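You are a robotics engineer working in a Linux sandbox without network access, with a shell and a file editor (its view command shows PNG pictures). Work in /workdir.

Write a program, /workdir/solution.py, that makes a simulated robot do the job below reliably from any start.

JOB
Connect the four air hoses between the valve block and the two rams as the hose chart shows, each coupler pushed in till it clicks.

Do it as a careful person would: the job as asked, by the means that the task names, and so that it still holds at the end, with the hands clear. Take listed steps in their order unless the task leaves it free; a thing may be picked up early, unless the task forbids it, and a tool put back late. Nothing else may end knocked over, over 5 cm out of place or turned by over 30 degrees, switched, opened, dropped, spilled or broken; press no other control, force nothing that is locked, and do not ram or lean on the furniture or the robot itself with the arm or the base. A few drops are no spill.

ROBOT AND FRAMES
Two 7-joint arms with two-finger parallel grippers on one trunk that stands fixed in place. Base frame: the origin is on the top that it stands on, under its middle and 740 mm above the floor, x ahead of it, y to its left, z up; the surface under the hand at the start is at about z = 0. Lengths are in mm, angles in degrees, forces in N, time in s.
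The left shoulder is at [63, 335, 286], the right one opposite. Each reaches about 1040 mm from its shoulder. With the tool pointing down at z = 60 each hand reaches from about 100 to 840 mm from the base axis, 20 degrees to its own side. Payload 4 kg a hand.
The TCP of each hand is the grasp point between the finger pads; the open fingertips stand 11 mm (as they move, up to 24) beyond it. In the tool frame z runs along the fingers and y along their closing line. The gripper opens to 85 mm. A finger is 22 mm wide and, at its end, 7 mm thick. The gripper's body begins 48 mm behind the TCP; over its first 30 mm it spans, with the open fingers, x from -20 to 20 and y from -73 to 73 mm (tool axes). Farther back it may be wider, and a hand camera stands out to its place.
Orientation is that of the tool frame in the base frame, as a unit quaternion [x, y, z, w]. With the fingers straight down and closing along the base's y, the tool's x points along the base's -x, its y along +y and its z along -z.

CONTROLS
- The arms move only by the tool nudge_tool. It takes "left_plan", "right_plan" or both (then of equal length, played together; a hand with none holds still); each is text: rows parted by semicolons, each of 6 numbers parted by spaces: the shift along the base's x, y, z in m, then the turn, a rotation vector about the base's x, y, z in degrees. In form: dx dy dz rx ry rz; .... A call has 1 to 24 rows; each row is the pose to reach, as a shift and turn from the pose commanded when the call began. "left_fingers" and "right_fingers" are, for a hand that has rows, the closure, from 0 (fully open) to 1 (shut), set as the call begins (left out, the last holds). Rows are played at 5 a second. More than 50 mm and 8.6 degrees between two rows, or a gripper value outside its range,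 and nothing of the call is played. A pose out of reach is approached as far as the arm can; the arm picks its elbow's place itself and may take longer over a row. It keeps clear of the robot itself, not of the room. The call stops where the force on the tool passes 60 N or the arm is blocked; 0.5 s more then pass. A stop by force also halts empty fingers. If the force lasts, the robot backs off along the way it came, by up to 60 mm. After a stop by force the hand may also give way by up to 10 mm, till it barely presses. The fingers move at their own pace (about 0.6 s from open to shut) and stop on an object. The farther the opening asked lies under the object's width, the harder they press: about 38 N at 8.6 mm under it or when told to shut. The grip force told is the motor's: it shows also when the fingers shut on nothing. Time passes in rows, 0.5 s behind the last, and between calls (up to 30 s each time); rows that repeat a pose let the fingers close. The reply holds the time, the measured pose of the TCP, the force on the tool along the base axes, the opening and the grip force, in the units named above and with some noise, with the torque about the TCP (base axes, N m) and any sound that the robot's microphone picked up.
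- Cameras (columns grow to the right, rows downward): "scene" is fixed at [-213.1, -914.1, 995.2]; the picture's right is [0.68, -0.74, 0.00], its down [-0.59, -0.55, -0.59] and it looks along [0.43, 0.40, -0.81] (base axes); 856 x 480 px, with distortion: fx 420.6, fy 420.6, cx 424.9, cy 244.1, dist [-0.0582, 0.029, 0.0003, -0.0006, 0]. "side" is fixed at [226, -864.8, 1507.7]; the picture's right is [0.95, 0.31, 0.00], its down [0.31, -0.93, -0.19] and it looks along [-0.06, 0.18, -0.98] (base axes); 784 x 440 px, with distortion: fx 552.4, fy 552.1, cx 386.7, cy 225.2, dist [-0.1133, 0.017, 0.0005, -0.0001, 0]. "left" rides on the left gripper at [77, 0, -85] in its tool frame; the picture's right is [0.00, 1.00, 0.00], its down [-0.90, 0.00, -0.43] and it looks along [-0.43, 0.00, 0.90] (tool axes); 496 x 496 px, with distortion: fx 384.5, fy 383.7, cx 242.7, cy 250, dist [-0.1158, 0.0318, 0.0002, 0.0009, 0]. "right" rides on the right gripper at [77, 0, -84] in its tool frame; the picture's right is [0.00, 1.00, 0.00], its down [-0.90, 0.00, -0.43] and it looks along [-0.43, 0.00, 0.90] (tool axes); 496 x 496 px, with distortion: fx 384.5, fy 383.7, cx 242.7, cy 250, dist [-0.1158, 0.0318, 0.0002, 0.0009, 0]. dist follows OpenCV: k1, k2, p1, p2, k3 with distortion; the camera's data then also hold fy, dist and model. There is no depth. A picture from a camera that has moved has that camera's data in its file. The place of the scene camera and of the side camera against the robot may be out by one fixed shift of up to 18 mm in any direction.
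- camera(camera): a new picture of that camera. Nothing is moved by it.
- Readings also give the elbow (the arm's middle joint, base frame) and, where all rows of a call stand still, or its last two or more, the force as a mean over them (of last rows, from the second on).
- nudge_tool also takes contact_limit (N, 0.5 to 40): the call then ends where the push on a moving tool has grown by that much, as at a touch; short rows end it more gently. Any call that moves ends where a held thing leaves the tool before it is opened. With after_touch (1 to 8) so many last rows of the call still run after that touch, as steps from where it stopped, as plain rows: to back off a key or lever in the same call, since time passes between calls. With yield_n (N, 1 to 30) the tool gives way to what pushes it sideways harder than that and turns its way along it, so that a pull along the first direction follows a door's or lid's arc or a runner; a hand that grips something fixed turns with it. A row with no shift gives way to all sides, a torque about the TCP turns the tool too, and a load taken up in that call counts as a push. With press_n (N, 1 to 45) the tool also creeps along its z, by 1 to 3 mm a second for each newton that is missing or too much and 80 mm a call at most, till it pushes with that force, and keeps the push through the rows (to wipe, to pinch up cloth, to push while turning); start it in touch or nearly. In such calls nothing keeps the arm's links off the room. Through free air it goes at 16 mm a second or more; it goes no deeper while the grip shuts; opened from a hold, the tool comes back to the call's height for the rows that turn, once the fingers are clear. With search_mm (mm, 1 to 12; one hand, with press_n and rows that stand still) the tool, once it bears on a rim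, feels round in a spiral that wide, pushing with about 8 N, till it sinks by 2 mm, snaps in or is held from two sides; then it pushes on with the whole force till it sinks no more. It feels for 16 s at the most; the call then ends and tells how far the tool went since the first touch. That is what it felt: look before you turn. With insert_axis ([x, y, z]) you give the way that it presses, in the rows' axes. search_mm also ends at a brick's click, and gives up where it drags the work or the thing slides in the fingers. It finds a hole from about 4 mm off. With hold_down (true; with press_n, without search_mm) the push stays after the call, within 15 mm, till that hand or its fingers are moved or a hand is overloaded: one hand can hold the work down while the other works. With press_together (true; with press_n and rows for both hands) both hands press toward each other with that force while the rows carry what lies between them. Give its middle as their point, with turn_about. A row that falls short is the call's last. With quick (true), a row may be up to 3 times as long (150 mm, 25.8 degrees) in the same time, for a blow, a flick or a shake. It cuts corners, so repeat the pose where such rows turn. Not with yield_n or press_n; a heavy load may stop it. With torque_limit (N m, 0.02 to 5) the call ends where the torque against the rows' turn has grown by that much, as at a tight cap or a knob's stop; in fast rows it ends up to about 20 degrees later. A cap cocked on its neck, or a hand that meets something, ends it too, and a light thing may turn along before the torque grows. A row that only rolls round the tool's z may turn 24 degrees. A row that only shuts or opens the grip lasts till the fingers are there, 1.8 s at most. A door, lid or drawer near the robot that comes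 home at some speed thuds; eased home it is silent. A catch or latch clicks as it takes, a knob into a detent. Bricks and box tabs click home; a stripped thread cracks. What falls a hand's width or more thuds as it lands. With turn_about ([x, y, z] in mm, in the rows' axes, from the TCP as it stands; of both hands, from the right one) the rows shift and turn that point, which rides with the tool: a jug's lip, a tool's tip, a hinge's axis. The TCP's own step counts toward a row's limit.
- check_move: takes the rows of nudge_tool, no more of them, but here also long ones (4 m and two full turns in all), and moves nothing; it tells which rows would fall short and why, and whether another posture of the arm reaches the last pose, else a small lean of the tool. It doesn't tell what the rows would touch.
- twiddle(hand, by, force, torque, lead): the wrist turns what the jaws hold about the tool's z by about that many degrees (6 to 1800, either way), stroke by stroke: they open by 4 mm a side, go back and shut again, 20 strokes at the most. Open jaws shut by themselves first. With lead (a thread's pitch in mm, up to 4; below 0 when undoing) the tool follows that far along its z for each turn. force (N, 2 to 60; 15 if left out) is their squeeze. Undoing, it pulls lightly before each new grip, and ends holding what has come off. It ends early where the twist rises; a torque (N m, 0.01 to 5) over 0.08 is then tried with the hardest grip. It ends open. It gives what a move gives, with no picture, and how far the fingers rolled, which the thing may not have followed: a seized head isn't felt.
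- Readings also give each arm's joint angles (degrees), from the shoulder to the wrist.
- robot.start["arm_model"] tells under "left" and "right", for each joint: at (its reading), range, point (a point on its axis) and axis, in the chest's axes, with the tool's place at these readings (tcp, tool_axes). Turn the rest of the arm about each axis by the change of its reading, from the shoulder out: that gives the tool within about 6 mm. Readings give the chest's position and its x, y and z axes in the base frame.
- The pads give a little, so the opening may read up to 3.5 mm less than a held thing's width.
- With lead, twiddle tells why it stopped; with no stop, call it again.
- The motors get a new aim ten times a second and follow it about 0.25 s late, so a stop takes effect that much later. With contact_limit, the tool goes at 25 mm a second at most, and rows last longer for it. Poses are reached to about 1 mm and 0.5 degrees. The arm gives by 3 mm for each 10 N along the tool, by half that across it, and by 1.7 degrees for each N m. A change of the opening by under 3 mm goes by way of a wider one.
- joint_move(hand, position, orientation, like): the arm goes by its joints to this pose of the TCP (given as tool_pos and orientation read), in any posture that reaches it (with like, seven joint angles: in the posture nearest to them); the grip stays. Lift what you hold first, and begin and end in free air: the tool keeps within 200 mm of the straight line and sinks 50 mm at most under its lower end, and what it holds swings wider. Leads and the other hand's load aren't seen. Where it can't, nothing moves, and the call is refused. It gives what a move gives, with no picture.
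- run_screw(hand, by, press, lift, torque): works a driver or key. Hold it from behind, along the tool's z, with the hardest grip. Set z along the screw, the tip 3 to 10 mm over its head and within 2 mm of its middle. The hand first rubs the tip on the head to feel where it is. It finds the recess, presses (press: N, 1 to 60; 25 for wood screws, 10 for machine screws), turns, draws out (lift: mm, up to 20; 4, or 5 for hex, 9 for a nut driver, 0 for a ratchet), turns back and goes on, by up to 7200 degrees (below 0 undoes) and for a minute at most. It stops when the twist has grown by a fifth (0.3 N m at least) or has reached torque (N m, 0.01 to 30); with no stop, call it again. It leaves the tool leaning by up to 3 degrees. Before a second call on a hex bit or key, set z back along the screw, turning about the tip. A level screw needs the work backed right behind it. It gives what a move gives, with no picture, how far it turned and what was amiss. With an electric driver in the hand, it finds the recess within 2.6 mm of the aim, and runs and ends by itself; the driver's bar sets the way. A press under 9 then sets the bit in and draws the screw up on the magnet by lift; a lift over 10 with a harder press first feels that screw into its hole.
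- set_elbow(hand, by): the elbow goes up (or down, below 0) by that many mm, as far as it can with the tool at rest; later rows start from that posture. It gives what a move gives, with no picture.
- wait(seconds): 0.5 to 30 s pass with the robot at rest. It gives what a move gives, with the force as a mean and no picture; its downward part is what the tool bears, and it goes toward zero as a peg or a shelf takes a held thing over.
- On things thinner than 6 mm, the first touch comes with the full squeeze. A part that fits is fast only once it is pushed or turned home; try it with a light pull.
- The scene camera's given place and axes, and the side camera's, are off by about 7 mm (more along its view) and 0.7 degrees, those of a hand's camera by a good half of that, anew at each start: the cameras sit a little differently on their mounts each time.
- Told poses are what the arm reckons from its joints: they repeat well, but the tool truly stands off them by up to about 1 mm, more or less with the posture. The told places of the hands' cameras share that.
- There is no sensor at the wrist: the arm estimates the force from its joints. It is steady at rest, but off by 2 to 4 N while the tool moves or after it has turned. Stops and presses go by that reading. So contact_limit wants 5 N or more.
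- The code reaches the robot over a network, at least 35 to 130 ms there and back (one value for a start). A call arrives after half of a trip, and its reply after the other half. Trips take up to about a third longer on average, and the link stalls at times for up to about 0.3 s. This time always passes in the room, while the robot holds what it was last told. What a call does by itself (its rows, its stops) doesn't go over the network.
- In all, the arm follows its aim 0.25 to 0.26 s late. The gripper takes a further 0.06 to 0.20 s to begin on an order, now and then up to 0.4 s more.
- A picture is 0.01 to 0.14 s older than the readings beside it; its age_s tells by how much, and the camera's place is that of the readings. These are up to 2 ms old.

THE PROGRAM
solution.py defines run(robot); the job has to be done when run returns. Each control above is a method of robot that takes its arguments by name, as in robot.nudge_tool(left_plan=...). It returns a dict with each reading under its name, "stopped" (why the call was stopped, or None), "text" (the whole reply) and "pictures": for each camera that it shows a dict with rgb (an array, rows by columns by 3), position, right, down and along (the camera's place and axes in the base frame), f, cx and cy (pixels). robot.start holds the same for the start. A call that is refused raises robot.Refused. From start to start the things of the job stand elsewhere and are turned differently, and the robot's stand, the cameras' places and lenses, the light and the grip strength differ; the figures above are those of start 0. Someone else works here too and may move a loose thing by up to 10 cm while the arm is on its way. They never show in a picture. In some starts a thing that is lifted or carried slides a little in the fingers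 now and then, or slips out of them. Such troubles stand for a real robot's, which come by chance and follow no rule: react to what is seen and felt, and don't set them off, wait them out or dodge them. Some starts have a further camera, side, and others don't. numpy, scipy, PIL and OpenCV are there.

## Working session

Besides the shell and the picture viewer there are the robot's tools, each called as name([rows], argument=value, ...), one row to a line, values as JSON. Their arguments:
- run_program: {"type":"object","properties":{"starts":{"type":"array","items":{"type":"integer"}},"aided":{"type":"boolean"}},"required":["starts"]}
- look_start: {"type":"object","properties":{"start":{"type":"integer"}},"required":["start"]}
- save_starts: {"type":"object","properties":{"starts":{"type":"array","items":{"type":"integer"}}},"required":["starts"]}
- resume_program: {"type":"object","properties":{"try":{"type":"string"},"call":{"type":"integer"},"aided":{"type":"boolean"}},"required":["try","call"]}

Start 0 reads:
time: 0.0
left_tool_pos: [543.5, -13.7, 313.9]
left_orientation: [0.001, 1.0, 0.0, 0.001]
left_contact_force: [0.0, 0.0, 0.0]
left_moment: [0.0, 0.0, 0.0]
left_width: 85.1
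left_grasp_force: 0.0
left_joint angles: [31.1, 42.1, -11.4, 44.1, 7.7, 94.2, 141.0]
left_elbow: [304.1, 189.0, 599.0]
right_tool_pos: [400.4, -583.6, 337.6]
right_orientation: [0.0, 1.0, 0.0, 0.001]
right_contact_force: [0.0, 0.0, 0.0]
right_moment: [0.0, 0.0, 0.0]
right_width: 85.1
right_grasp_force: 0.0
right_joint angles: [-20.9, 15.8, 21.8, 83.0, -5.9, 82.3, -137.2]
right_elbow: [167.0, -377.1, 690.2]
chest position: [0.2, -0.1, 285.7]
chest axes: [[1.0, -0.0004, 0.0], [0.0004, 1.0, 0.0], [0.0, 0.0, 1.0]]
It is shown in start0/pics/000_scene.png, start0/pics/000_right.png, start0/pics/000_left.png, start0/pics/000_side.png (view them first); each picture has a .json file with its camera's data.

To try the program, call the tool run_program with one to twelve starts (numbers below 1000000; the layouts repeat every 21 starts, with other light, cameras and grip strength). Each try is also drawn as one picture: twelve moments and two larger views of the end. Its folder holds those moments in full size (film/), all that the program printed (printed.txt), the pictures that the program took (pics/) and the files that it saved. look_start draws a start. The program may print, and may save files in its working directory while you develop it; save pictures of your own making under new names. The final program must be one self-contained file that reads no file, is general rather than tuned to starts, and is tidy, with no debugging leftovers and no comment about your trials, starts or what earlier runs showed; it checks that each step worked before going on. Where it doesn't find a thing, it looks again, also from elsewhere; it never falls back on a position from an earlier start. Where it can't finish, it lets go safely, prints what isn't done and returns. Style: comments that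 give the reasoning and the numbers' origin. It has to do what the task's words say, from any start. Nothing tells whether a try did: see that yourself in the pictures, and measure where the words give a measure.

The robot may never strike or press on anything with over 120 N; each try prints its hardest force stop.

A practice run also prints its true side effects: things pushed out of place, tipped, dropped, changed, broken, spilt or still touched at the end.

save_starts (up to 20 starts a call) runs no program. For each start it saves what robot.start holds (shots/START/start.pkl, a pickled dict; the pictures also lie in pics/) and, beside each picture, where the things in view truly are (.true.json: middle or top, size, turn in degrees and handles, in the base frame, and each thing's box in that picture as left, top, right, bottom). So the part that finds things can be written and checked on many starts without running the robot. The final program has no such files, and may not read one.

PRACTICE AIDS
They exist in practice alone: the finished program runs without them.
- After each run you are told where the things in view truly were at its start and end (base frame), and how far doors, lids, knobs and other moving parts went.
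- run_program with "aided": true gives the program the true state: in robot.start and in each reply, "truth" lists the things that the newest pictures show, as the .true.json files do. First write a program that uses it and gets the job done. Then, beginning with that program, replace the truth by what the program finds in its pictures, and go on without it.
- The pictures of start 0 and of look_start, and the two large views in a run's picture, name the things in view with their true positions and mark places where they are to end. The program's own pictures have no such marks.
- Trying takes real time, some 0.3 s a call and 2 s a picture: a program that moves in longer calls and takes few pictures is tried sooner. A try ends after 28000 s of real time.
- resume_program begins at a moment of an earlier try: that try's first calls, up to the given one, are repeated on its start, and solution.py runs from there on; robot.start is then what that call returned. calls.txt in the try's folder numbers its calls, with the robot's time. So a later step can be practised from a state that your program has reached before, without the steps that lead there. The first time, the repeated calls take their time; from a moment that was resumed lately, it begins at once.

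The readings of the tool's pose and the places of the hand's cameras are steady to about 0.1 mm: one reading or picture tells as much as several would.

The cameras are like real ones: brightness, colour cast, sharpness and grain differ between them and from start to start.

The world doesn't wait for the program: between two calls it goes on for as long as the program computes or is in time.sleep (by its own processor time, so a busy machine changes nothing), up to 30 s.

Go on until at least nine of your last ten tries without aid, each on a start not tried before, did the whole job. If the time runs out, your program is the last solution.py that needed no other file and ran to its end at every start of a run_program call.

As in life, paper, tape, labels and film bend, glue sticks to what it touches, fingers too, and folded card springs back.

```bash
cd /workdir; ls -laR . | head -50; cat start0/pics/*.json; nproc; free -g; python3 -c "import numpy, scipy, cv2, PIL; print(numpy.__version__, scipy.__version__, cv2.__version__, PIL.__version__)"; python3 --version
```

```text
.:
total 16
drwxr-xr-x  4 agent agent 4096 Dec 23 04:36 .
drwxr-xr-x 22 root  root  4096 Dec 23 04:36 ..
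drwxr-xr-x  2 agent agent 4096 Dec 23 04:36 pics
drwxr-xr-x  3 agent agent 4096 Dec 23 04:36 start0

./pics:
total 8
drwxr-xr-x 2 agent agent 4096 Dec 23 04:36 .
drwxr-xr-x 4 agent agent 4096 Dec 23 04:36 ..

./start0:
total 12
drwxr-xr-x 3 agent agent 4096 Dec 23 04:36 .
drwxr-xr-x 4 agent agent 4096 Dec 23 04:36 ..
drwxr-xr-x 2 agent agent 4096 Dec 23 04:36 pics

./start0/pics:
total 1636
drwxr-xr-x 2 agent agent   4096 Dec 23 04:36 .
drwxr-xr-x 3 agent agent   4096 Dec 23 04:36 ..
-rw-r--r-- 1 agent agent    271 Jan  1  1970 000_left.json
-rw-r--r-- 1 agent agent 236592 Jan  1  1970 000_left.png
-rw-r--r-- 1 agent agent    272 Jan  1  1970 000_right.json
-rw-r--r-- 1 agent agent 336906 Jan  1  1970 000_right.png
-rw-r--r-- 1 agent agent    274 Jan  1  1970 000_scene.json
-rw-r--r-- 1 agent agent 558979 Jan  1  1970 000_scene.png
-rw-r--r-- 1 agent agent    272 Jan  1  1970 000_side.json
-rw-r--r-- 1 agent agent 510992 Jan  1  1970 000_side.png
{"position": [466.4, -13.9, 397.2], "right": [0.0012, 1.0, 0.0004], "down": [0.9021, -0.0013, 0.4315], "along": [0.4315, -0.0001, -0.9021], "f": 384.5, "cx": 242.7, "cy": 250.0, "fy": 383.7, "dist": [-0.1158, 0.0318, 0.0002, 0.0009, 0], "model": "radial", "age_s": 0.048}{"position": [323.1, -583.7, 421.6], "right": [-0.0008, 1.0, 0.0018], "down": [0.9023, -0.0001, 0.4312], "along": [0.4312, 0.0021, -0.9023], "f": 384.5, "cx": 242.7, "cy": 250.0, "fy": 383.7, "dist": [-0.1158, 0.0318, 0.0002, 0.0009, 0], "model": "radial", "age_s": 0.027}{"position": [-213.1, -914.1, 995.2], "right": [0.6775, -0.7355, 0.0], "down": [-0.5931, -0.5463, -0.5915], "along": [0.435, 0.4007, -0.8063], "f": 420.6, "cx": 424.9, "cy": 244.1, "fy": 420.6, "dist": [-0.0582, 0.029, 0.0003, -0.0006, 0], "model": "radial", "age_s": 0.034}{"position": [226.0, -864.8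, 1507.7], "right": [0.9493, 0.3143, 0.0], "down": [0.3084, -0.9315, -0.1927], "along": [-0.0606, 0.183, -0.9812], "f": 552.4, "cx": 386.7, "cy": 225.2, "fy": 552.1, "dist": [-0.1133, 0.017, 0.0005, -0.0001, 0], "model": "radial", "age_s": 0.05}2
               total        used        free      shared  buff/cache   available
Mem:               3           0           3           0           0           3
Swap:              0           0           0
2.3.5 1.16.1 4.12.0 12.3.0
Python 3.13.15
```

View /workdir/start0/pics/000_scene.png

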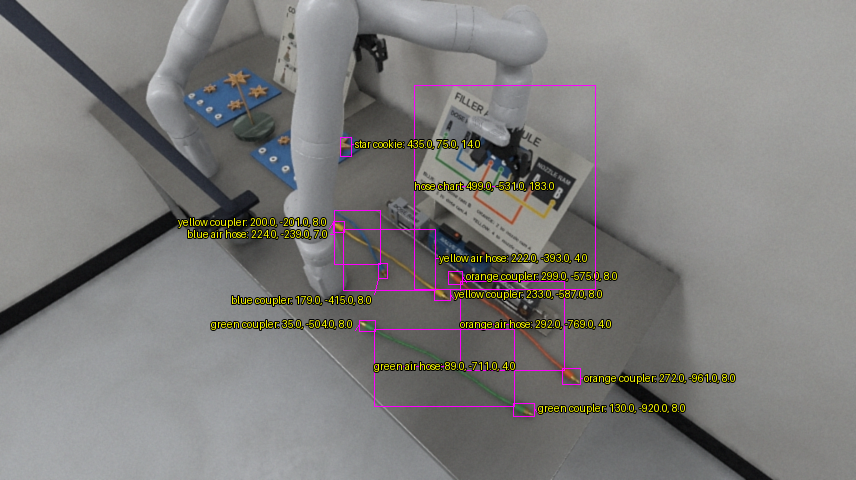

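View /workdir/start0/pics/000_right.png

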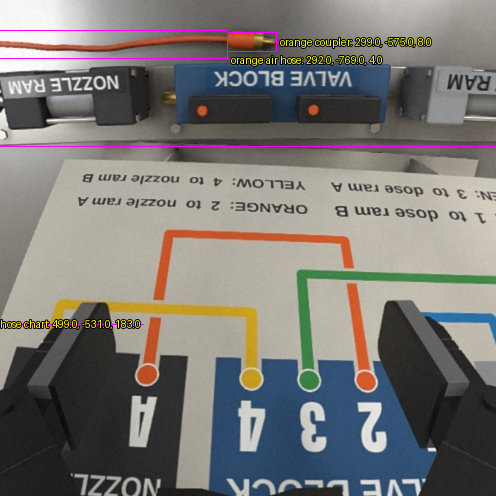

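View /workdir/start0/pics/000_left.png

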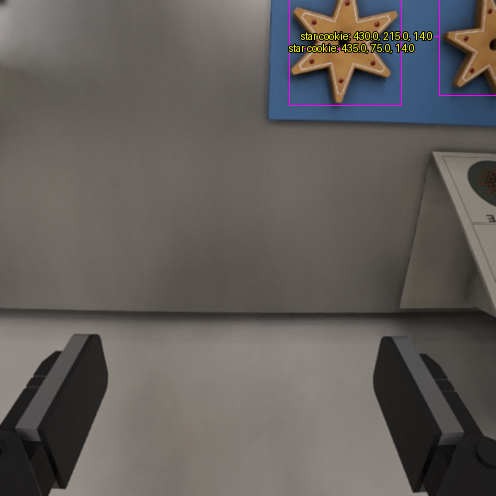

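View /workdir/start0/pics/000_side.png

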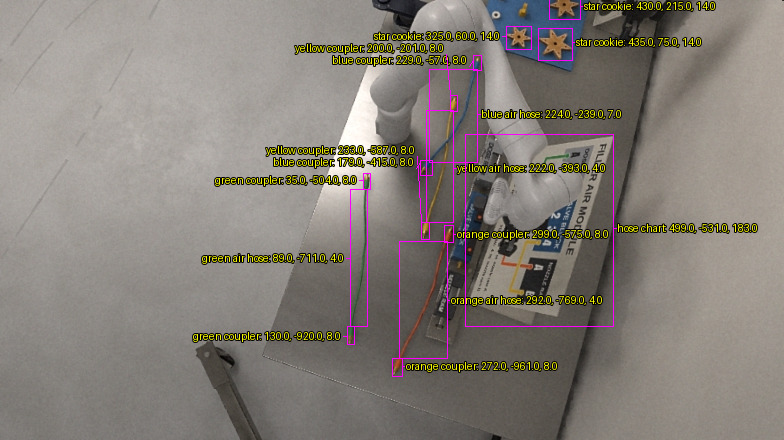

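save_starts(starts=[0,1,2,3,4,5,6,7,8,9,10,11,12,13,14,15,16,17,18,19])

```text
shots/0: start.pkl, pics/000_scene.true.json, pics/000_right.true.json, pics/000_left.true.json, pics/000_side.true.json
shots/1: start.pkl, pics/000_scene.true.json, pics/000_right.true.json, pics/000_left.true.json, pics/000_side.true.json
shots/2: start.pkl, pics/000_scene.true.json, pics/000_right.true.json, pics/000_left.true.json, pics/000_side.true.json
shots/3: start.pkl, pics/000_scene.true.json, pics/000_right.true.json, pics/000_left.true.json, pics/000_side.true.json
shots/4: start.pkl, pics/000_scene.true.json, pics/000_right.true.json, pics/000_left.true.json, pics/000_side.true.json
shots/5: start.pkl, pics/000_scene.true.json, pics/000_right.true.json, pics/000_left.true.json, pics/000_side.true.json
shots/6: start.pkl, pics/000_scene.true.json, pics/000_right.true.json, pics/000_left.true.json, pics/000_side.true.json
shots/7: start.pkl, pics/000_scene.true.json, pics/000_right.true.json, pics/000_left.true.json, pics/000_side.true.json
shots/8: start.pkl, pics/000_scene.true.json, pics/000_right.true.json, pics/000_left.true.json, pics/000_side.true.json
shots/9: start.pkl, pics/000_scene.true.json, pics/000_right.true.json, pics/000_left.true.json, pics/000_side.true.json
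shots/10: start.pkl, pics/000_scene.true.json, pics/000_right.true.json, pics/000_left.true.json, pics/000_side.true.json
shots/11: start.pkl, pics/000_scene.true.json, pics/000_right.true.json, pics/000_left.true.json, pics/000_side.true.json
shots/12: start.pkl, pics/000_scene.true.json, pics/000_right.true.json, pics/000_left.true.json, pics/000_side.true.json
shots/13: start.pkl, pics/000_scene.true.json, pics/000_right.true.json, pics/000_left.true.json, pics/000_side.true.json
shots/14: start.pkl, pics/000_scene.true.json, pics/000_right.true.json, pics/000_left.true.json, pics/000_side.true.json
shots/15: start.pkl, pics/000_scene.true.json, pics/000_right.true.json, pics/000_left.true.json, pics/000_side.true.json
shots/16: start.pkl, pics/000_scene.true.json, pics/000_right.true.json, pics/000_left.true.json, pics/000_side.true.json
shots/17: start.pkl, pics/000_scene.true.json, pics/000_right.true.json, pics/000_left.true.json, pics/000_side.true.json
shots/18: start.pkl, pics/000_scene.true.json, pics/000_right.true.json, pics/000_left.true.json, pics/000_side.true.json
shots/19: start.pkl, pics/000_scene.true.json, pics/000_right.true.json, pics/000_left.true.json, pics/000_side.true.json
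```

save_starts(starts=[20,21,22,23,24,25])

```text
shots/20: start.pkl, pics/000_scene.true.json, pics/000_right.true.json, pics/000_left.true.json, pics/000_side.true.json
shots/21: start.pkl, pics/000_scene.true.json, pics/000_right.true.json, pics/000_left.true.json, pics/000_side.true.json
shots/22: start.pkl, pics/000_scene.true.json, pics/000_right.true.json, pics/000_left.true.json, pics/000_side.true.json
shots/23: start.pkl, pics/000_scene.true.json, pics/000_right.true.json, pics/000_left.true.json, pics/000_side.true.json
shots/24: start.pkl, pics/000_scene.true.json, pics/000_right.true.json, pics/000_left.true.json, pics/000_side.true.json
shots/25: start.pkl, pics/000_scene.true.json, pics/000_right.true.json, pics/000_left.true.json, pics/000_side.true.json
```

```bash
cd /workdir; ls shots/0 shots/0/pics; cat shots/0/pics/000_side.true.json; echo; python3 -c "
import pickle, numpy as np
d=pickle.load(open('shots/0/start.pkl','rb'))
for k,v in d.items():
    if k=='pictures':
        for c,p in v.items(): print(c,{kk:(vv.shape if hasattr(vv,'shape') and kk=='rgb' else vv) for kk,vv in p.items()})
    else: print(k,repr(v))
"
```

```text
shots/0:
pics
start.pkl

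shots/0/pics:
000_left.json
000_left.png
000_left.true.json
000_right.json
000_right.png
000_right.true.json
000_scene.json
000_scene.png
000_scene.true.json
000_side.json
000_side.png
000_side.true.json
{"time_s": 0.0, "things": [{"name": "blue air hose", "centre": [224.0, -239.0, 7.0], "corners": [[187.0, -393.0, 9.0], [229.0, -81.0, 8.0], [229.0, -81.0, 8.0], [187.0, -393.0, 9.0]], "top_z": 10.0, "box": [429, 69, 477, 162]}, {"name": "blue coupler", "centre": [229.0, -57.0, 8.0], "size": [16.0, 16.0, 47.0], "yaw": 2.0, "tilt": 90, "foot_top_z": [-1.0, 17.0], "box": [473, 55, 481, 70]}, {"name": "blue coupler", "centre": [179.0, -415.0, 8.0], "size": [16.0, 16.0, 47.0], "yaw": 176.0, "tilt": 88, "foot_top_z": [-2.0, 19.0], "box": [420, 160, 432, 175]}, {"name": "orange air hose", "centre": [292.0, -769.0, 4.0], "corners": [[274.0, -938.0, 8.0], [297.0, -599.0, 8.0], [297.0, -599.0, 8.0], [274.0, -938.0, 8.0]], "top_z": 8.0, "box": [399, 241, 447, 358]}, {"name": "orange coupler", "centre": [299.0, -575.0, 8.0], "size": [16.0, 16.0, 47.0], "yaw": -3.0, "tilt": 90, "foot_top_z": [-1.0, 17.0], "box": [444, 225, 453, 242]}, {"name": "orange coupler", "centre": [272.0, -961.0, 8.0], "size": [16.0, 16.0, 47.0], "yaw": 175.0, "tilt": 90, "foot_top_z": [-1.0, 17.0], "box": [392, 358, 402, 376]}, {"name": "green air hose", "centre": [89.0, -711.0, 4.0], "corners": [[124.0, -897.0, 8.0], [124.0, -897.0, 8.0], [40.0, -527.0, 8.0], [40.0, -527.0, 8.0]], "top_z": 8.0, "box": [350, 189, 367, 326]}, {"name": "green coupler", "centre": [35.0, -504.0, 8.0], "size": [16.0, 16.0, 47.0], "yaw": 14.0, "tilt": 90, "foot_top_z": [-1.0, 17.0], "box": [363, 173, 370, 189]}, {"name": "green coupler", "centre": [130.0, -920.0, 8.0], "size": [16.0, 16.0, 47.0], "yaw": -168.0, "tilt": 90, "foot_top_z":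 [-1.0, 17.0], "box": [347, 326, 354, 344]}, {"name": "yellow air hose", "centre": [222.0, -393.0, 4.0], "corners": [[231.0, -563.0, 8.0], [231.0, -563.0, 8.0], [201.0, -225.0, 8.0], [201.0, -225.0, 8.0]], "top_z": 8.0, "box": [426, 110, 453, 222]}, {"name": "yellow coupler", "centre": [200.0, -201.0, 8.0], "size": [16.0, 16.0, 47.0], "yaw": 4.0, "tilt": 90, "foot_top_z": [-1.0, 17.0], "box": [450, 95, 457, 111]}, {"name": "yellow coupler", "centre": [233.0, -587.0, 8.0], "size": [16.0, 16.0, 47.0], "yaw": -177.0, "tilt": 90, "foot_top_z": [-1.0, 17.0], "box": [421, 222, 429, 239]}, {"name": "hose chart", "centre": [499.0, -531.0, 183.0], "size": [420.0, 193.0, 365.0], "yaw": -93.0, "tilt": 0, "foot_top_z": [0.0, 365.0], "box": [465, 134, 613, 326]}, {"name": "star cookie", "centre": [435.0, 75.0, 14.0], "size": [104.0, 92.0, 12.0], "yaw": -60.0, "tilt": 0, "foot_top_z": [8.0, 20.0], "box": [538, 28, 572, 60]}, {"name": "star cookie", "centre": [325.0, 60.0, 14.0], "size": [74.0, 66.0, 12.0], "yaw": 9.0, "tilt": 0, "foot_top_z": [8.0, 20.0], "box": [506, 26, 531, 49]}, {"name": "star cookie", "centre": [430.0, 215.0, 14.0], "size": [94.0, 83.0, 12.0], "yaw": -37.0, "tilt": 0, "foot_top_z": [8.0, 20.0], "box": [549, -8, 580, 19]}]}
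stopped None
text 'time: 0.0\nleft_tool_pos: [543.5, -13.7, 313.9]\nleft_orientation: [0.001, 1.0, 0.0, 0.001]\nleft_contact_force: [0.0, 0.0, 0.0]\nleft_moment: [0.0, 0.0, 0.0]\nleft_width: 85.1\nleft_grasp_force: 0.0\nleft_joint angles: [31.1, 42.1, -11.4, 44.1, 7.7, 94.2, 141.0]\nleft_elbow: [304.1, 189.0, 599.0]\nright_tool_pos: [400.4, -583.6, 337.6]\nright_orientation: [0.0, 1.0, 0.0, 0.001]\nright_contact_force: [0.0, 0.0, 0.0]\nright_moment: [0.0, 0.0, 0.0]\nright_width: 85.1\nright_grasp_force: 0.0\nright_joint angles: [-20.9, 15.8, 21.8, 83.0, -5.9, 82.3, -137.2]\nright_elbow: [167.0, -377.1, 690.2]\nchest position: [0.2, -0.1, 285.7]\nchest axes: [[1.0, -0.0004, 0.0], [0.0004, 1.0, 0.0], [0.0, 0.0, 1.0]]'
time 0.0
left_tool_pos [543.5, -13.7, 313.9]
left_orientation [0.001, 1.0, 0.0, 0.001]
left_contact_force [0.0, 0.0, 0.0]
left_moment [0.0, 0.0, 0.0]
left_width 85.1
left_grasp_force 0.0
left_joint angles [31.1, 42.1, -11.4, 44.1, 7.7, 94.2, 141.0]
left_elbow [304.1, 189.0, 599.0]
right_tool_pos [400.4, -583.6, 337.6]
right_orientation [0.0, 1.0, 0.0, 0.001]
right_contact_force [0.0, 0.0, 0.0]
right_moment [0.0, 0.0, 0.0]
right_width 85.1
right_grasp_force 0.0
right_joint angles [-20.9, 15.8, 21.8, 83.0, -5.9, 82.3, -137.2]
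right_elbow [167.0, -377.1, 690.2]
chest position [0.2, -0.1, 285.7]
chest axes [[1.0, -0.0004, 0.0], [0.0004, 1.0, 0.0], [0.0, 0.0, 1.0]]
scene {'position': array([-213.1, -914.1,  995.2]), 'right': array([ 0.6775, -0.7355,  0.    ]), 'down': array([-0.5931, -0.5463, -0.5915]), 'along': array([ 0.435 ,  0.4007, -0.8063]), 'f': 420.6, 'cx': 424.9, 'cy': 244.1, 'fy': 420.6, 'dist': array([-0.0582,  0.029 ,  0.0003, -0.0006,  0.    ]), 'model': 'radial', 'age_s': 0.034, 'rgb': (480, 856, 3)}
right {'position': array([ 323.1, -583.7,  421.6]), 'right': array([-8.0e-04,  1.0e+00,  1.8e-03]), 'down': array([ 9.023e-01, -1.000e-04,  4.312e-01]), 'along': array([ 0.4312,  0.0021, -0.9023]), 'f': 384.5, 'cx': 242.7, 'cy': 250.0, 'fy': 383.7, 'dist': array([-0.1158,  0.0318,  0.0002,  0.0009,  0.    ]), 'model': 'radial', 'age_s': 0.027, 'rgb': (496, 496, 3)}
left {'position': array([466.4, -13.9, 397.2]), 'right': array([1.2e-03, 1.0e+00, 4.0e-04]), 'down': array([ 0.9021, -0.0013,  0.4315]), 'along': array([ 4.315e-01, -1.000e-04, -9.021e-01]), 'f': 384.5, 'cx': 242.7, 'cy': 250.0, 'fy': 383.7, 'dist': array([-0.1158,  0.0318,  0.0002,  0.0009,  0.    ]), 'model': 'radial', 'age_s': 0.048, 'rgb': (496, 496, 3)}
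side {'position': array([ 226. , -864.8, 1507.7]), 'right': array([0.9493, 0.3143, 0.    ]), 'down': array([ 0.3084, -0.9315, -0.1927]), 'along': array([-0.0606,  0.183 , -0.9812]), 'f': 552.4, 'cx': 386.7, 'cy': 225.2, 'fy': 552.1, 'dist': array([-1.133e-01,  1.700e-02,  5.000e-04, -1.000e-04,  0.000e+00]), 'model': 'radial', 'age_s': 0.05, 'rgb': (440, 784, 3)}
arm_model {'left': {'at': [31.1, 42.12, -11.44, 44.06, 7.69, 94.25, 141.03], 'range': [[-175.0, 175.0], [-126.0, 126.0], [-175.0, 175.0], [2.0, 145.0], [-175.0, 175.0], [-117.0, 117.0], [-175.0, 175.0]], 'point': [[60.0, 330.0, -128.3], [62.8, 334.6, 0.0], [186.9, 267.2, 156.1], [303.7, 189.4, 313.0], [461.1, 53.6, 329.6], [543.0, -13.0, 337.7], [543.2, -13.3, 170.2]], 'axis': [[0.0, 0.0, -1.0], [0.5165, 0.8563, 0.0], [0.5743, -0.3464, 0.7417], [0.6322, 0.7633, -0.133], [0.7744, -0.6281, 0.0759], [0.6299, 0.7767, 0.0004], [0.0017, -0.0008, -1.0]], 'slides': [False, False, False, False, False, False, False], 'tcp': [543.4, -13.4, 28.2], 'tool_axes': [[-1.0, 0.0012, -0.0017], [0.0012, 1.0, -0.0008], [0.0017, -0.0008, -1.0]]}, 'right': {'at': [-20.92, 15.85, 21.8, 83.0, -5.94, 82.27, -137.2], 'range': [[-175.0, 175.0], [-126.0, 126.0], [-175.0, 175.0], [2.0, 145.0], [-175.0, 175.0], [-117.0, 117.0], [-175.0, 175.0]], 'point': [[60.0, -330.0, -128.3], [58.1, -335.0, 0.0], [109.5, -361.5, 202.4], [167.4, -377.3, 404.2], [323.2, -512.8, 375.5], [400.4, -583.9, 361.3], [400.7, -583.7, 193.8]], 'axis': [[0.0, 0.0, 1.0], [0.3571, 0.9341, 0.0], [-0.255, 0.0975, -0.962], [0.6653, 0.7397, -0.1014], [-0.7276, 0.6728, 0.1343], [0.679, 0.7341, 0.0011], [-0.0009, -0.0006, 1.0]], 'slides': [False, False, False, False, False, False, False], 'tcp': [400.8, -583.6, 51.8], 'tool_axes': [[-1.0, -0.0006, -0.0009], [-0.0006, 1.0, 0.0006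], [0.0009, 0.0006, -1.0]]}}
```

```bash
cd /workdir; mkdir -p dev view; cat > dev/montage.py <<'E'
import pickle, numpy as np, cv2, sys
def load(s): return pickle.load(open(f'/workdir/shots/{s}/start.pkl','rb'))
if __name__=='__main__':
    cam=sys.argv[1]; ss=[int(a) for a in sys.argv[3:]]
    ims=[]
    for s in ss:
        d=load(s)
        if cam not in d['pictures']: continue
        im=d['pictures'][cam]['rgb'][:,:,::-1].copy()
        cv2.putText(im,str(s),(10,30),0,1,(0,0,255),2)
        ims.append(im)
    H=max(i.shape[0] for i in ims); W=max(i.shape[1] for i in ims)
    ims=[cv2.copyMakeBorder(i,0,H-i.shape[0],0,W-i.shape[1],0) for i in ims]
    n=2 if W>700 else 3
    while len(ims)%n: ims.append(ims[0]*0)
    cv2.imwrite(sys.argv[2],np.vstack([np.hstack(ims[i:i+n]) for i in range(0,len(ims),n)]))
E
python3 - <<'E'
import sys; sys.path.insert(0,'/workdir/dev')
from montage import *
for s in range(26):
    d=load(s)
    print(s,d['left_tool_pos'],d['left_orientation'],d['right_tool_pos'],d['right_orientation'],d['chest position'],{c:(p['rgb'].shape[:2],p['f'],p['model']) for c,p in d['pictures'].items()}, d['pictures']['scene']['position'])
E
python3 dev/montage.py scene view/m1.png 1 2 3 4 5 6; python3 dev/montage.py scene view/m2.png 7 8 9 10 11 12
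```

```text
0 [543.5, -13.7, 313.9] [0.001, 1.0, 0.0, 0.001] [400.4, -583.6, 337.6] [0.0, 1.0, 0.0, 0.001] [0.2, -0.1, 285.7] {'scene': ((480, 856), 420.6, 'radial'), 'right': ((496, 496), 384.5, 'radial'), 'left': ((496, 496), 384.5, 'radial'), 'side': ((440, 784), 552.4, 'radial')} [-213.1 -914.1  995.2]
1 [537.2, -80.8, 310.3] [0.001, 1.0, 0.0, 0.0] [61.6, -676.0, 321.1] [0.0, 1.0, 0.0, 0.0] [0.1, -0.0, 285.9] {'scene': ((480, 856), 453.1, 'radial'), 'right': ((496, 496), 384.5, 'radial'), 'left': ((496, 496), 384.5, 'radial'), 'side': ((440, 784), 465.6, 'radial')} [166.2 233.1 797.8]
2 [459.2, -24.8, 384.2] [0.001, 1.0, 0.0, 0.0] [62.1, -676.7, 339.5] [0.0, 1.0, -0.001, 0.0] [0.1, -0.2, 285.9] {'scene': ((480, 856), 364.2, 'radial'), 'right': ((496, 496), 384.5, 'radial'), 'left': ((496, 496), 384.5, 'radial'), 'side': ((440, 784), 386.5, 'radial')} [ 114.9 -936.8  952.4]
3 [458.9, -30.7, 392.6] [0.0, 1.0, 0.0, 0.0] [477.9, -507.6, 334.4] [0.001, 1.0, -0.001, 0.001] [-0.0, 0.1, 285.8] {'scene': ((480, 856), 404.5, 'radial'), 'right': ((496, 496), 384.5, 'radial'), 'left': ((496, 496), 384.5, 'radial'), 'side': ((440, 784), 442.5, 'radial')} [  -37.5 -1220.9   682.8]
4 [459.2, -8.0, 377.8] [0.001, 1.0, 0.0, 0.0] [61.5, -676.7, 385.0] [0.0, 1.0, -0.001, 0.0] [-0.0, 0.1, 285.8] {'scene': ((480, 856), 429.8, 'radial'), 'right': ((496, 496), 384.5, 'radial'), 'left': ((496, 496), 384.5, 'radial'), 'side': ((440, 784), 467.6, 'radial')} [   38.7 -1286.2   675.6]
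5 [541.9, -36.4, 319.2] [0.001, 1.0, 0.0, 0.0] [61.6, -676.7, 316.5] [0.0, 1.0, 0.0, 0.0] [-0.0, 0.0, 285.8] {'scene': ((480, 856), 613.1, 'radial'), 'right': ((496, 496), 384.5, 'radial'), 'left': ((496, 496), 384.5, 'radial'), 'side': ((440, 784), 423.5, 'radial')} [ -560.3 -1246.4   976.7]
6 [467.0, 519.1, 364.7] [-0.001, 1.0, 0.0, 0.001] [374.2, 42.5, 310.7] [-0.001, 1.0, 0.0, 0.001] [-0.1, -0.1, 285.7] {'scene': ((480, 856), 613.1, 'radial'), 'right': ((496, 496), 384.5, 'radial'), 'left': ((496, 496), 384.5, 'radial'), 'side': ((440, 784), 509.0, 'radial')} [1268.4  415.9 1148.2]
7 [541.1, -49.5, 319.6] [0.0, 1.0, 0.0, 0.0] [61.9, -676.4, 351.1] [0.0, 1.0, 0.0, 0.0] [-0.2, -0.0, 285.9] {'scene': ((480, 856), 537.4, 'radial'), 'right': ((496, 496), 384.5, 'radial'), 'left': ((496, 496), 384.5, 'radial'), 'side': ((440, 784), 524.3, 'radial')} [ -187.4 -1337.2  1175.8]
8 [541.3, -44.9, 316.3] [0.0, 1.0, 0.0, 0.0] [377.7, -391.1, 324.7] [0.001, 1.0, -0.001, 0.002] [0.2, -0.1, 285.8] {'scene': ((480, 856), 466.7, 'radial'), 'right': ((496, 496), 384.5, 'radial'), 'left': ((496, 496), 384.5, 'radial'), 'side': ((440, 784), 552.4, 'radial')} [  -40.5 -1023.7   951.5]
9 [459.2, -23.4, 393.1] [0.0, 1.0, 0.0, 0.0] [414.2, -470.5, 317.2] [0.0, 1.0, 0.0, 0.0] [-0.0, 0.3, 285.8] {'scene': ((480, 856), 368.7, 'radial'), 'right': ((496, 496), 384.5, 'radial'), 'left': ((496, 496), 384.5, 'radial'), 'side': ((440, 784), 552.4, 'radial')} [-113.6 -961.1  953. ]
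10 [456.8, -50.0, 393.0] [0.0, 1.0, 0.0, 0.0] [476.3, -605.7, 293.1] [0.001, 1.0, 0.0, 0.0] [-0.2, 0.1, 285.8] {'scene': ((480, 856), 366.7, 'radial'), 'right': ((496, 496), 384.5, 'radial'), 'left': ((496, 496), 384.5, 'radial'), 'side': ((440, 784), 410.9, 'radial')} [   13.6 -1125.3   824.9]
11 [452.0, -84.0, 263.1] [0.0, 1.0, 0.0, 0.0] [394.4, -487.5, 354.2] [0.001, 1.0, -0.001, 0.002] [-0.0, 0.0, 285.7] {'scene': ((480, 856), 390.3, 'radial'), 'right': ((496, 496), 384.5, 'radial'), 'left': ((496, 496), 384.5, 'radial'), 'side': ((440, 784), 552.4, 'radial')} [   61.2 -1046.3   962.5]
12 [422.2, 436.2, 295.3] [-0.001, 1.0, 0.0, 0.0] [374.2, 39.2, 263.1] [0.0, 1.0, 0.001, 0.0] [0.1, 0.2, 285.8] {'scene': ((480, 856), 613.1, 'radial'), 'right': ((496, 496), 384.5, 'radial'), 'left': ((496, 496), 384.5, 'radial'), 'side': ((440, 784), 523.0, 'radial')} [1291.5  585.5  405.4]
13 [429.0, 457.5, 351.9] [-0.002, 1.0, 0.0, 0.0] [374.9, 31.5, 294.4] [0.0, 1.0, 0.0, 0.0] [-0.1, 0.1, 285.7] {'scene': ((480, 856), 613.1, 'radial'), 'right': ((496, 496), 384.5, 'radial'), 'left': ((496, 496), 384.5, 'radial'), 'side': ((440, 784), 509.6, 'radial')} [1412.9  329.1  967.6]
14 [455.6, -63.1, 374.0] [0.0, 1.0, 0.0, 0.0] [443.0, -639.0, 330.5] [0.0, 1.0, 0.0, 0.0] [-0.0, 0.1, 285.9] {'scene': ((480, 856), 574.6, 'radial'), 'right': ((496, 496), 384.5, 'radial'), 'left': ((496, 496), 384.5, 'radial'), 'side': ((440, 784), 460.2, 'radial')} [ -102.6 -1426.5   372.5]
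15 [451.3, 474.6, 379.9] [-0.002, 1.0, -0.001, 0.0] [373.3, 50.6, 311.5] [0.0, 1.0, 0.0, 0.001] [-0.1, 0.0, 285.9] {'scene': ((480, 856), 514.0, 'radial'), 'right': ((496, 496), 384.5, 'radial'), 'left': ((496, 496), 384.5, 'radial'), 'side': ((440, 784), 552.4, 'radial')} [1077.5  477.1  792.2]
16 [457.6, -41.4, 392.9] [0.0, 1.0, 0.0, 0.0] [382.4, -495.9, 303.4] [-0.002, 1.0, 0.001, -0.001] [-0.0, -0.0, 285.9] {'scene': ((480, 856), 561.0, 'radial'), 'right': ((496, 496), 384.5, 'radial'), 'left': ((496, 496), 384.5, 'radial'), 'side': ((440, 784), 494.9, 'radial')} [    1.5 -1412.7   395. ]
17 [453.7, -75.3, 374.8] [0.0, 1.0, 0.0, 0.0] [61.8, -676.2, 351.9] [0.0, 1.0, 0.0, 0.0] [0.0, -0.1, 286.0] {'scene': ((480, 856), 478.3, 'radial'), 'right': ((496, 496), 384.5, 'radial'), 'left': ((496, 496), 384.5, 'radial'), 'side': ((440, 784), 475.1, 'radial')} [ 221.7 -759.7 1070.8]
18 [542.7, -17.5, 314.4] [0.001, 1.0, 0.001, 0.0] [62.1, -676.9, 378.0] [0.0, 1.0, 0.0, 0.0] [-0.1, -0.2, 285.9] {'scene': ((480, 856), 436.8, 'radial'), 'right': ((496, 496), 384.5, 'radial'), 'left': ((496, 496), 384.5, 'radial'), 'side': ((440, 784), 378.5, 'radial')} [   20.6 -1310.2   714.8]
19 [541.0, -51.2, 310.1] [0.001, 1.0, 0.0, 0.0] [432.7, -639.3, 316.4] [0.0, 1.0, 0.001, 0.001] [-0.0, -0.1, 285.7] {'scene': ((480, 856), 452.1, 'radial'), 'right': ((496, 496), 384.5, 'radial'), 'left': ((496, 496), 384.5, 'radial'), 'side': ((440, 784), 366.0, 'radial')} [ -164.8 -1128.4   818. ]
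20 [450.7, -89.4, 291.5] [0.001, 1.0, 0.0, 0.0] [410.2, -634.1, 328.9] [0.0, 1.0, 0.0, 0.0] [0.1, 0.1, 285.9] {'scene': ((480, 856), 416.1, 'radial'), 'right': ((496, 496), 384.5, 'radial'), 'left': ((496, 496), 384.5, 'radial'), 'side': ((440, 784), 467.7, 'radial')} [   25.2 -1254.3   727.2]
21 [543.2, -6.4, 312.4] [0.001, 1.0, 0.0, -0.001] [454.5, -600.2, 291.6] [0.0, 1.0, 0.0, 0.0] [-0.1, 0.1, 285.6] {'scene': ((480, 856), 413.1, 'radial'), 'right': ((496, 496), 384.5, 'radial'), 'left': ((496, 496), 384.5, 'radial'), 'side': ((440, 784), 552.1, 'radial')} [ -204.7 -1035.1   925.8]
22 [458.5, -34.9, 393.3] [0.0, 1.0, 0.0, 0.0] [64.7, -801.2, 303.0] [0.0, 1.0, 0.0, 0.001] [0.1, -0.0, 285.9] {'scene': ((480, 856), 528.2, 'radial'), 'right': ((496, 496), 384.5, 'radial'), 'left': ((496, 496), 384.5, 'radial'), 'side': ((440, 784), 458.1, 'radial')} [ 308.1 -585.8 1177.3]
23 [369.3, -72.5, 336.0] [0.0, 1.0, 0.001, 0.0] [61.7, -676.4, 367.3] [0.0, 1.0, 0.0, 0.0] [0.1, 0.0, 285.8] {'scene': ((480, 856), 525.1, 'radial'), 'right': ((496, 496), 384.5, 'radial'), 'left': ((496, 496), 384.5, 'radial'), 'side': ((440, 784), 374.1, 'radial')} [   87.5 -1304.7   329.2]
24 [541.4, -47.8, 301.2] [0.0, 1.0, 0.0, 0.0] [471.7, -514.7, 327.7] [0.0, 1.0, -0.001, 0.001] [0.2, 0.1, 285.9] {'scene': ((480, 856), 416.5, 'radial'), 'right': ((496, 496), 384.5, 'radial'), 'left': ((496, 496), 384.5, 'radial'), 'side': ((440, 784), 536.0, 'radial')} [ -135.2 -1059.    806. ]
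25 [543.2, -9.6, 317.0] [0.002, 1.0, -0.001, 0.001] [414.5, -514.7, 362.0] [0.001, 1.0, 0.0, 0.0] [0.2, 0.1, 285.9] {'scene': ((480, 856), 412.4, 'radial'), 'right': ((496, 496), 384.5, 'radial'), 'left': ((496, 496), 384.5, 'radial'), 'side': ((440, 784), 534.7, 'radial')} [   20.7 -1188.1   805.6]
```

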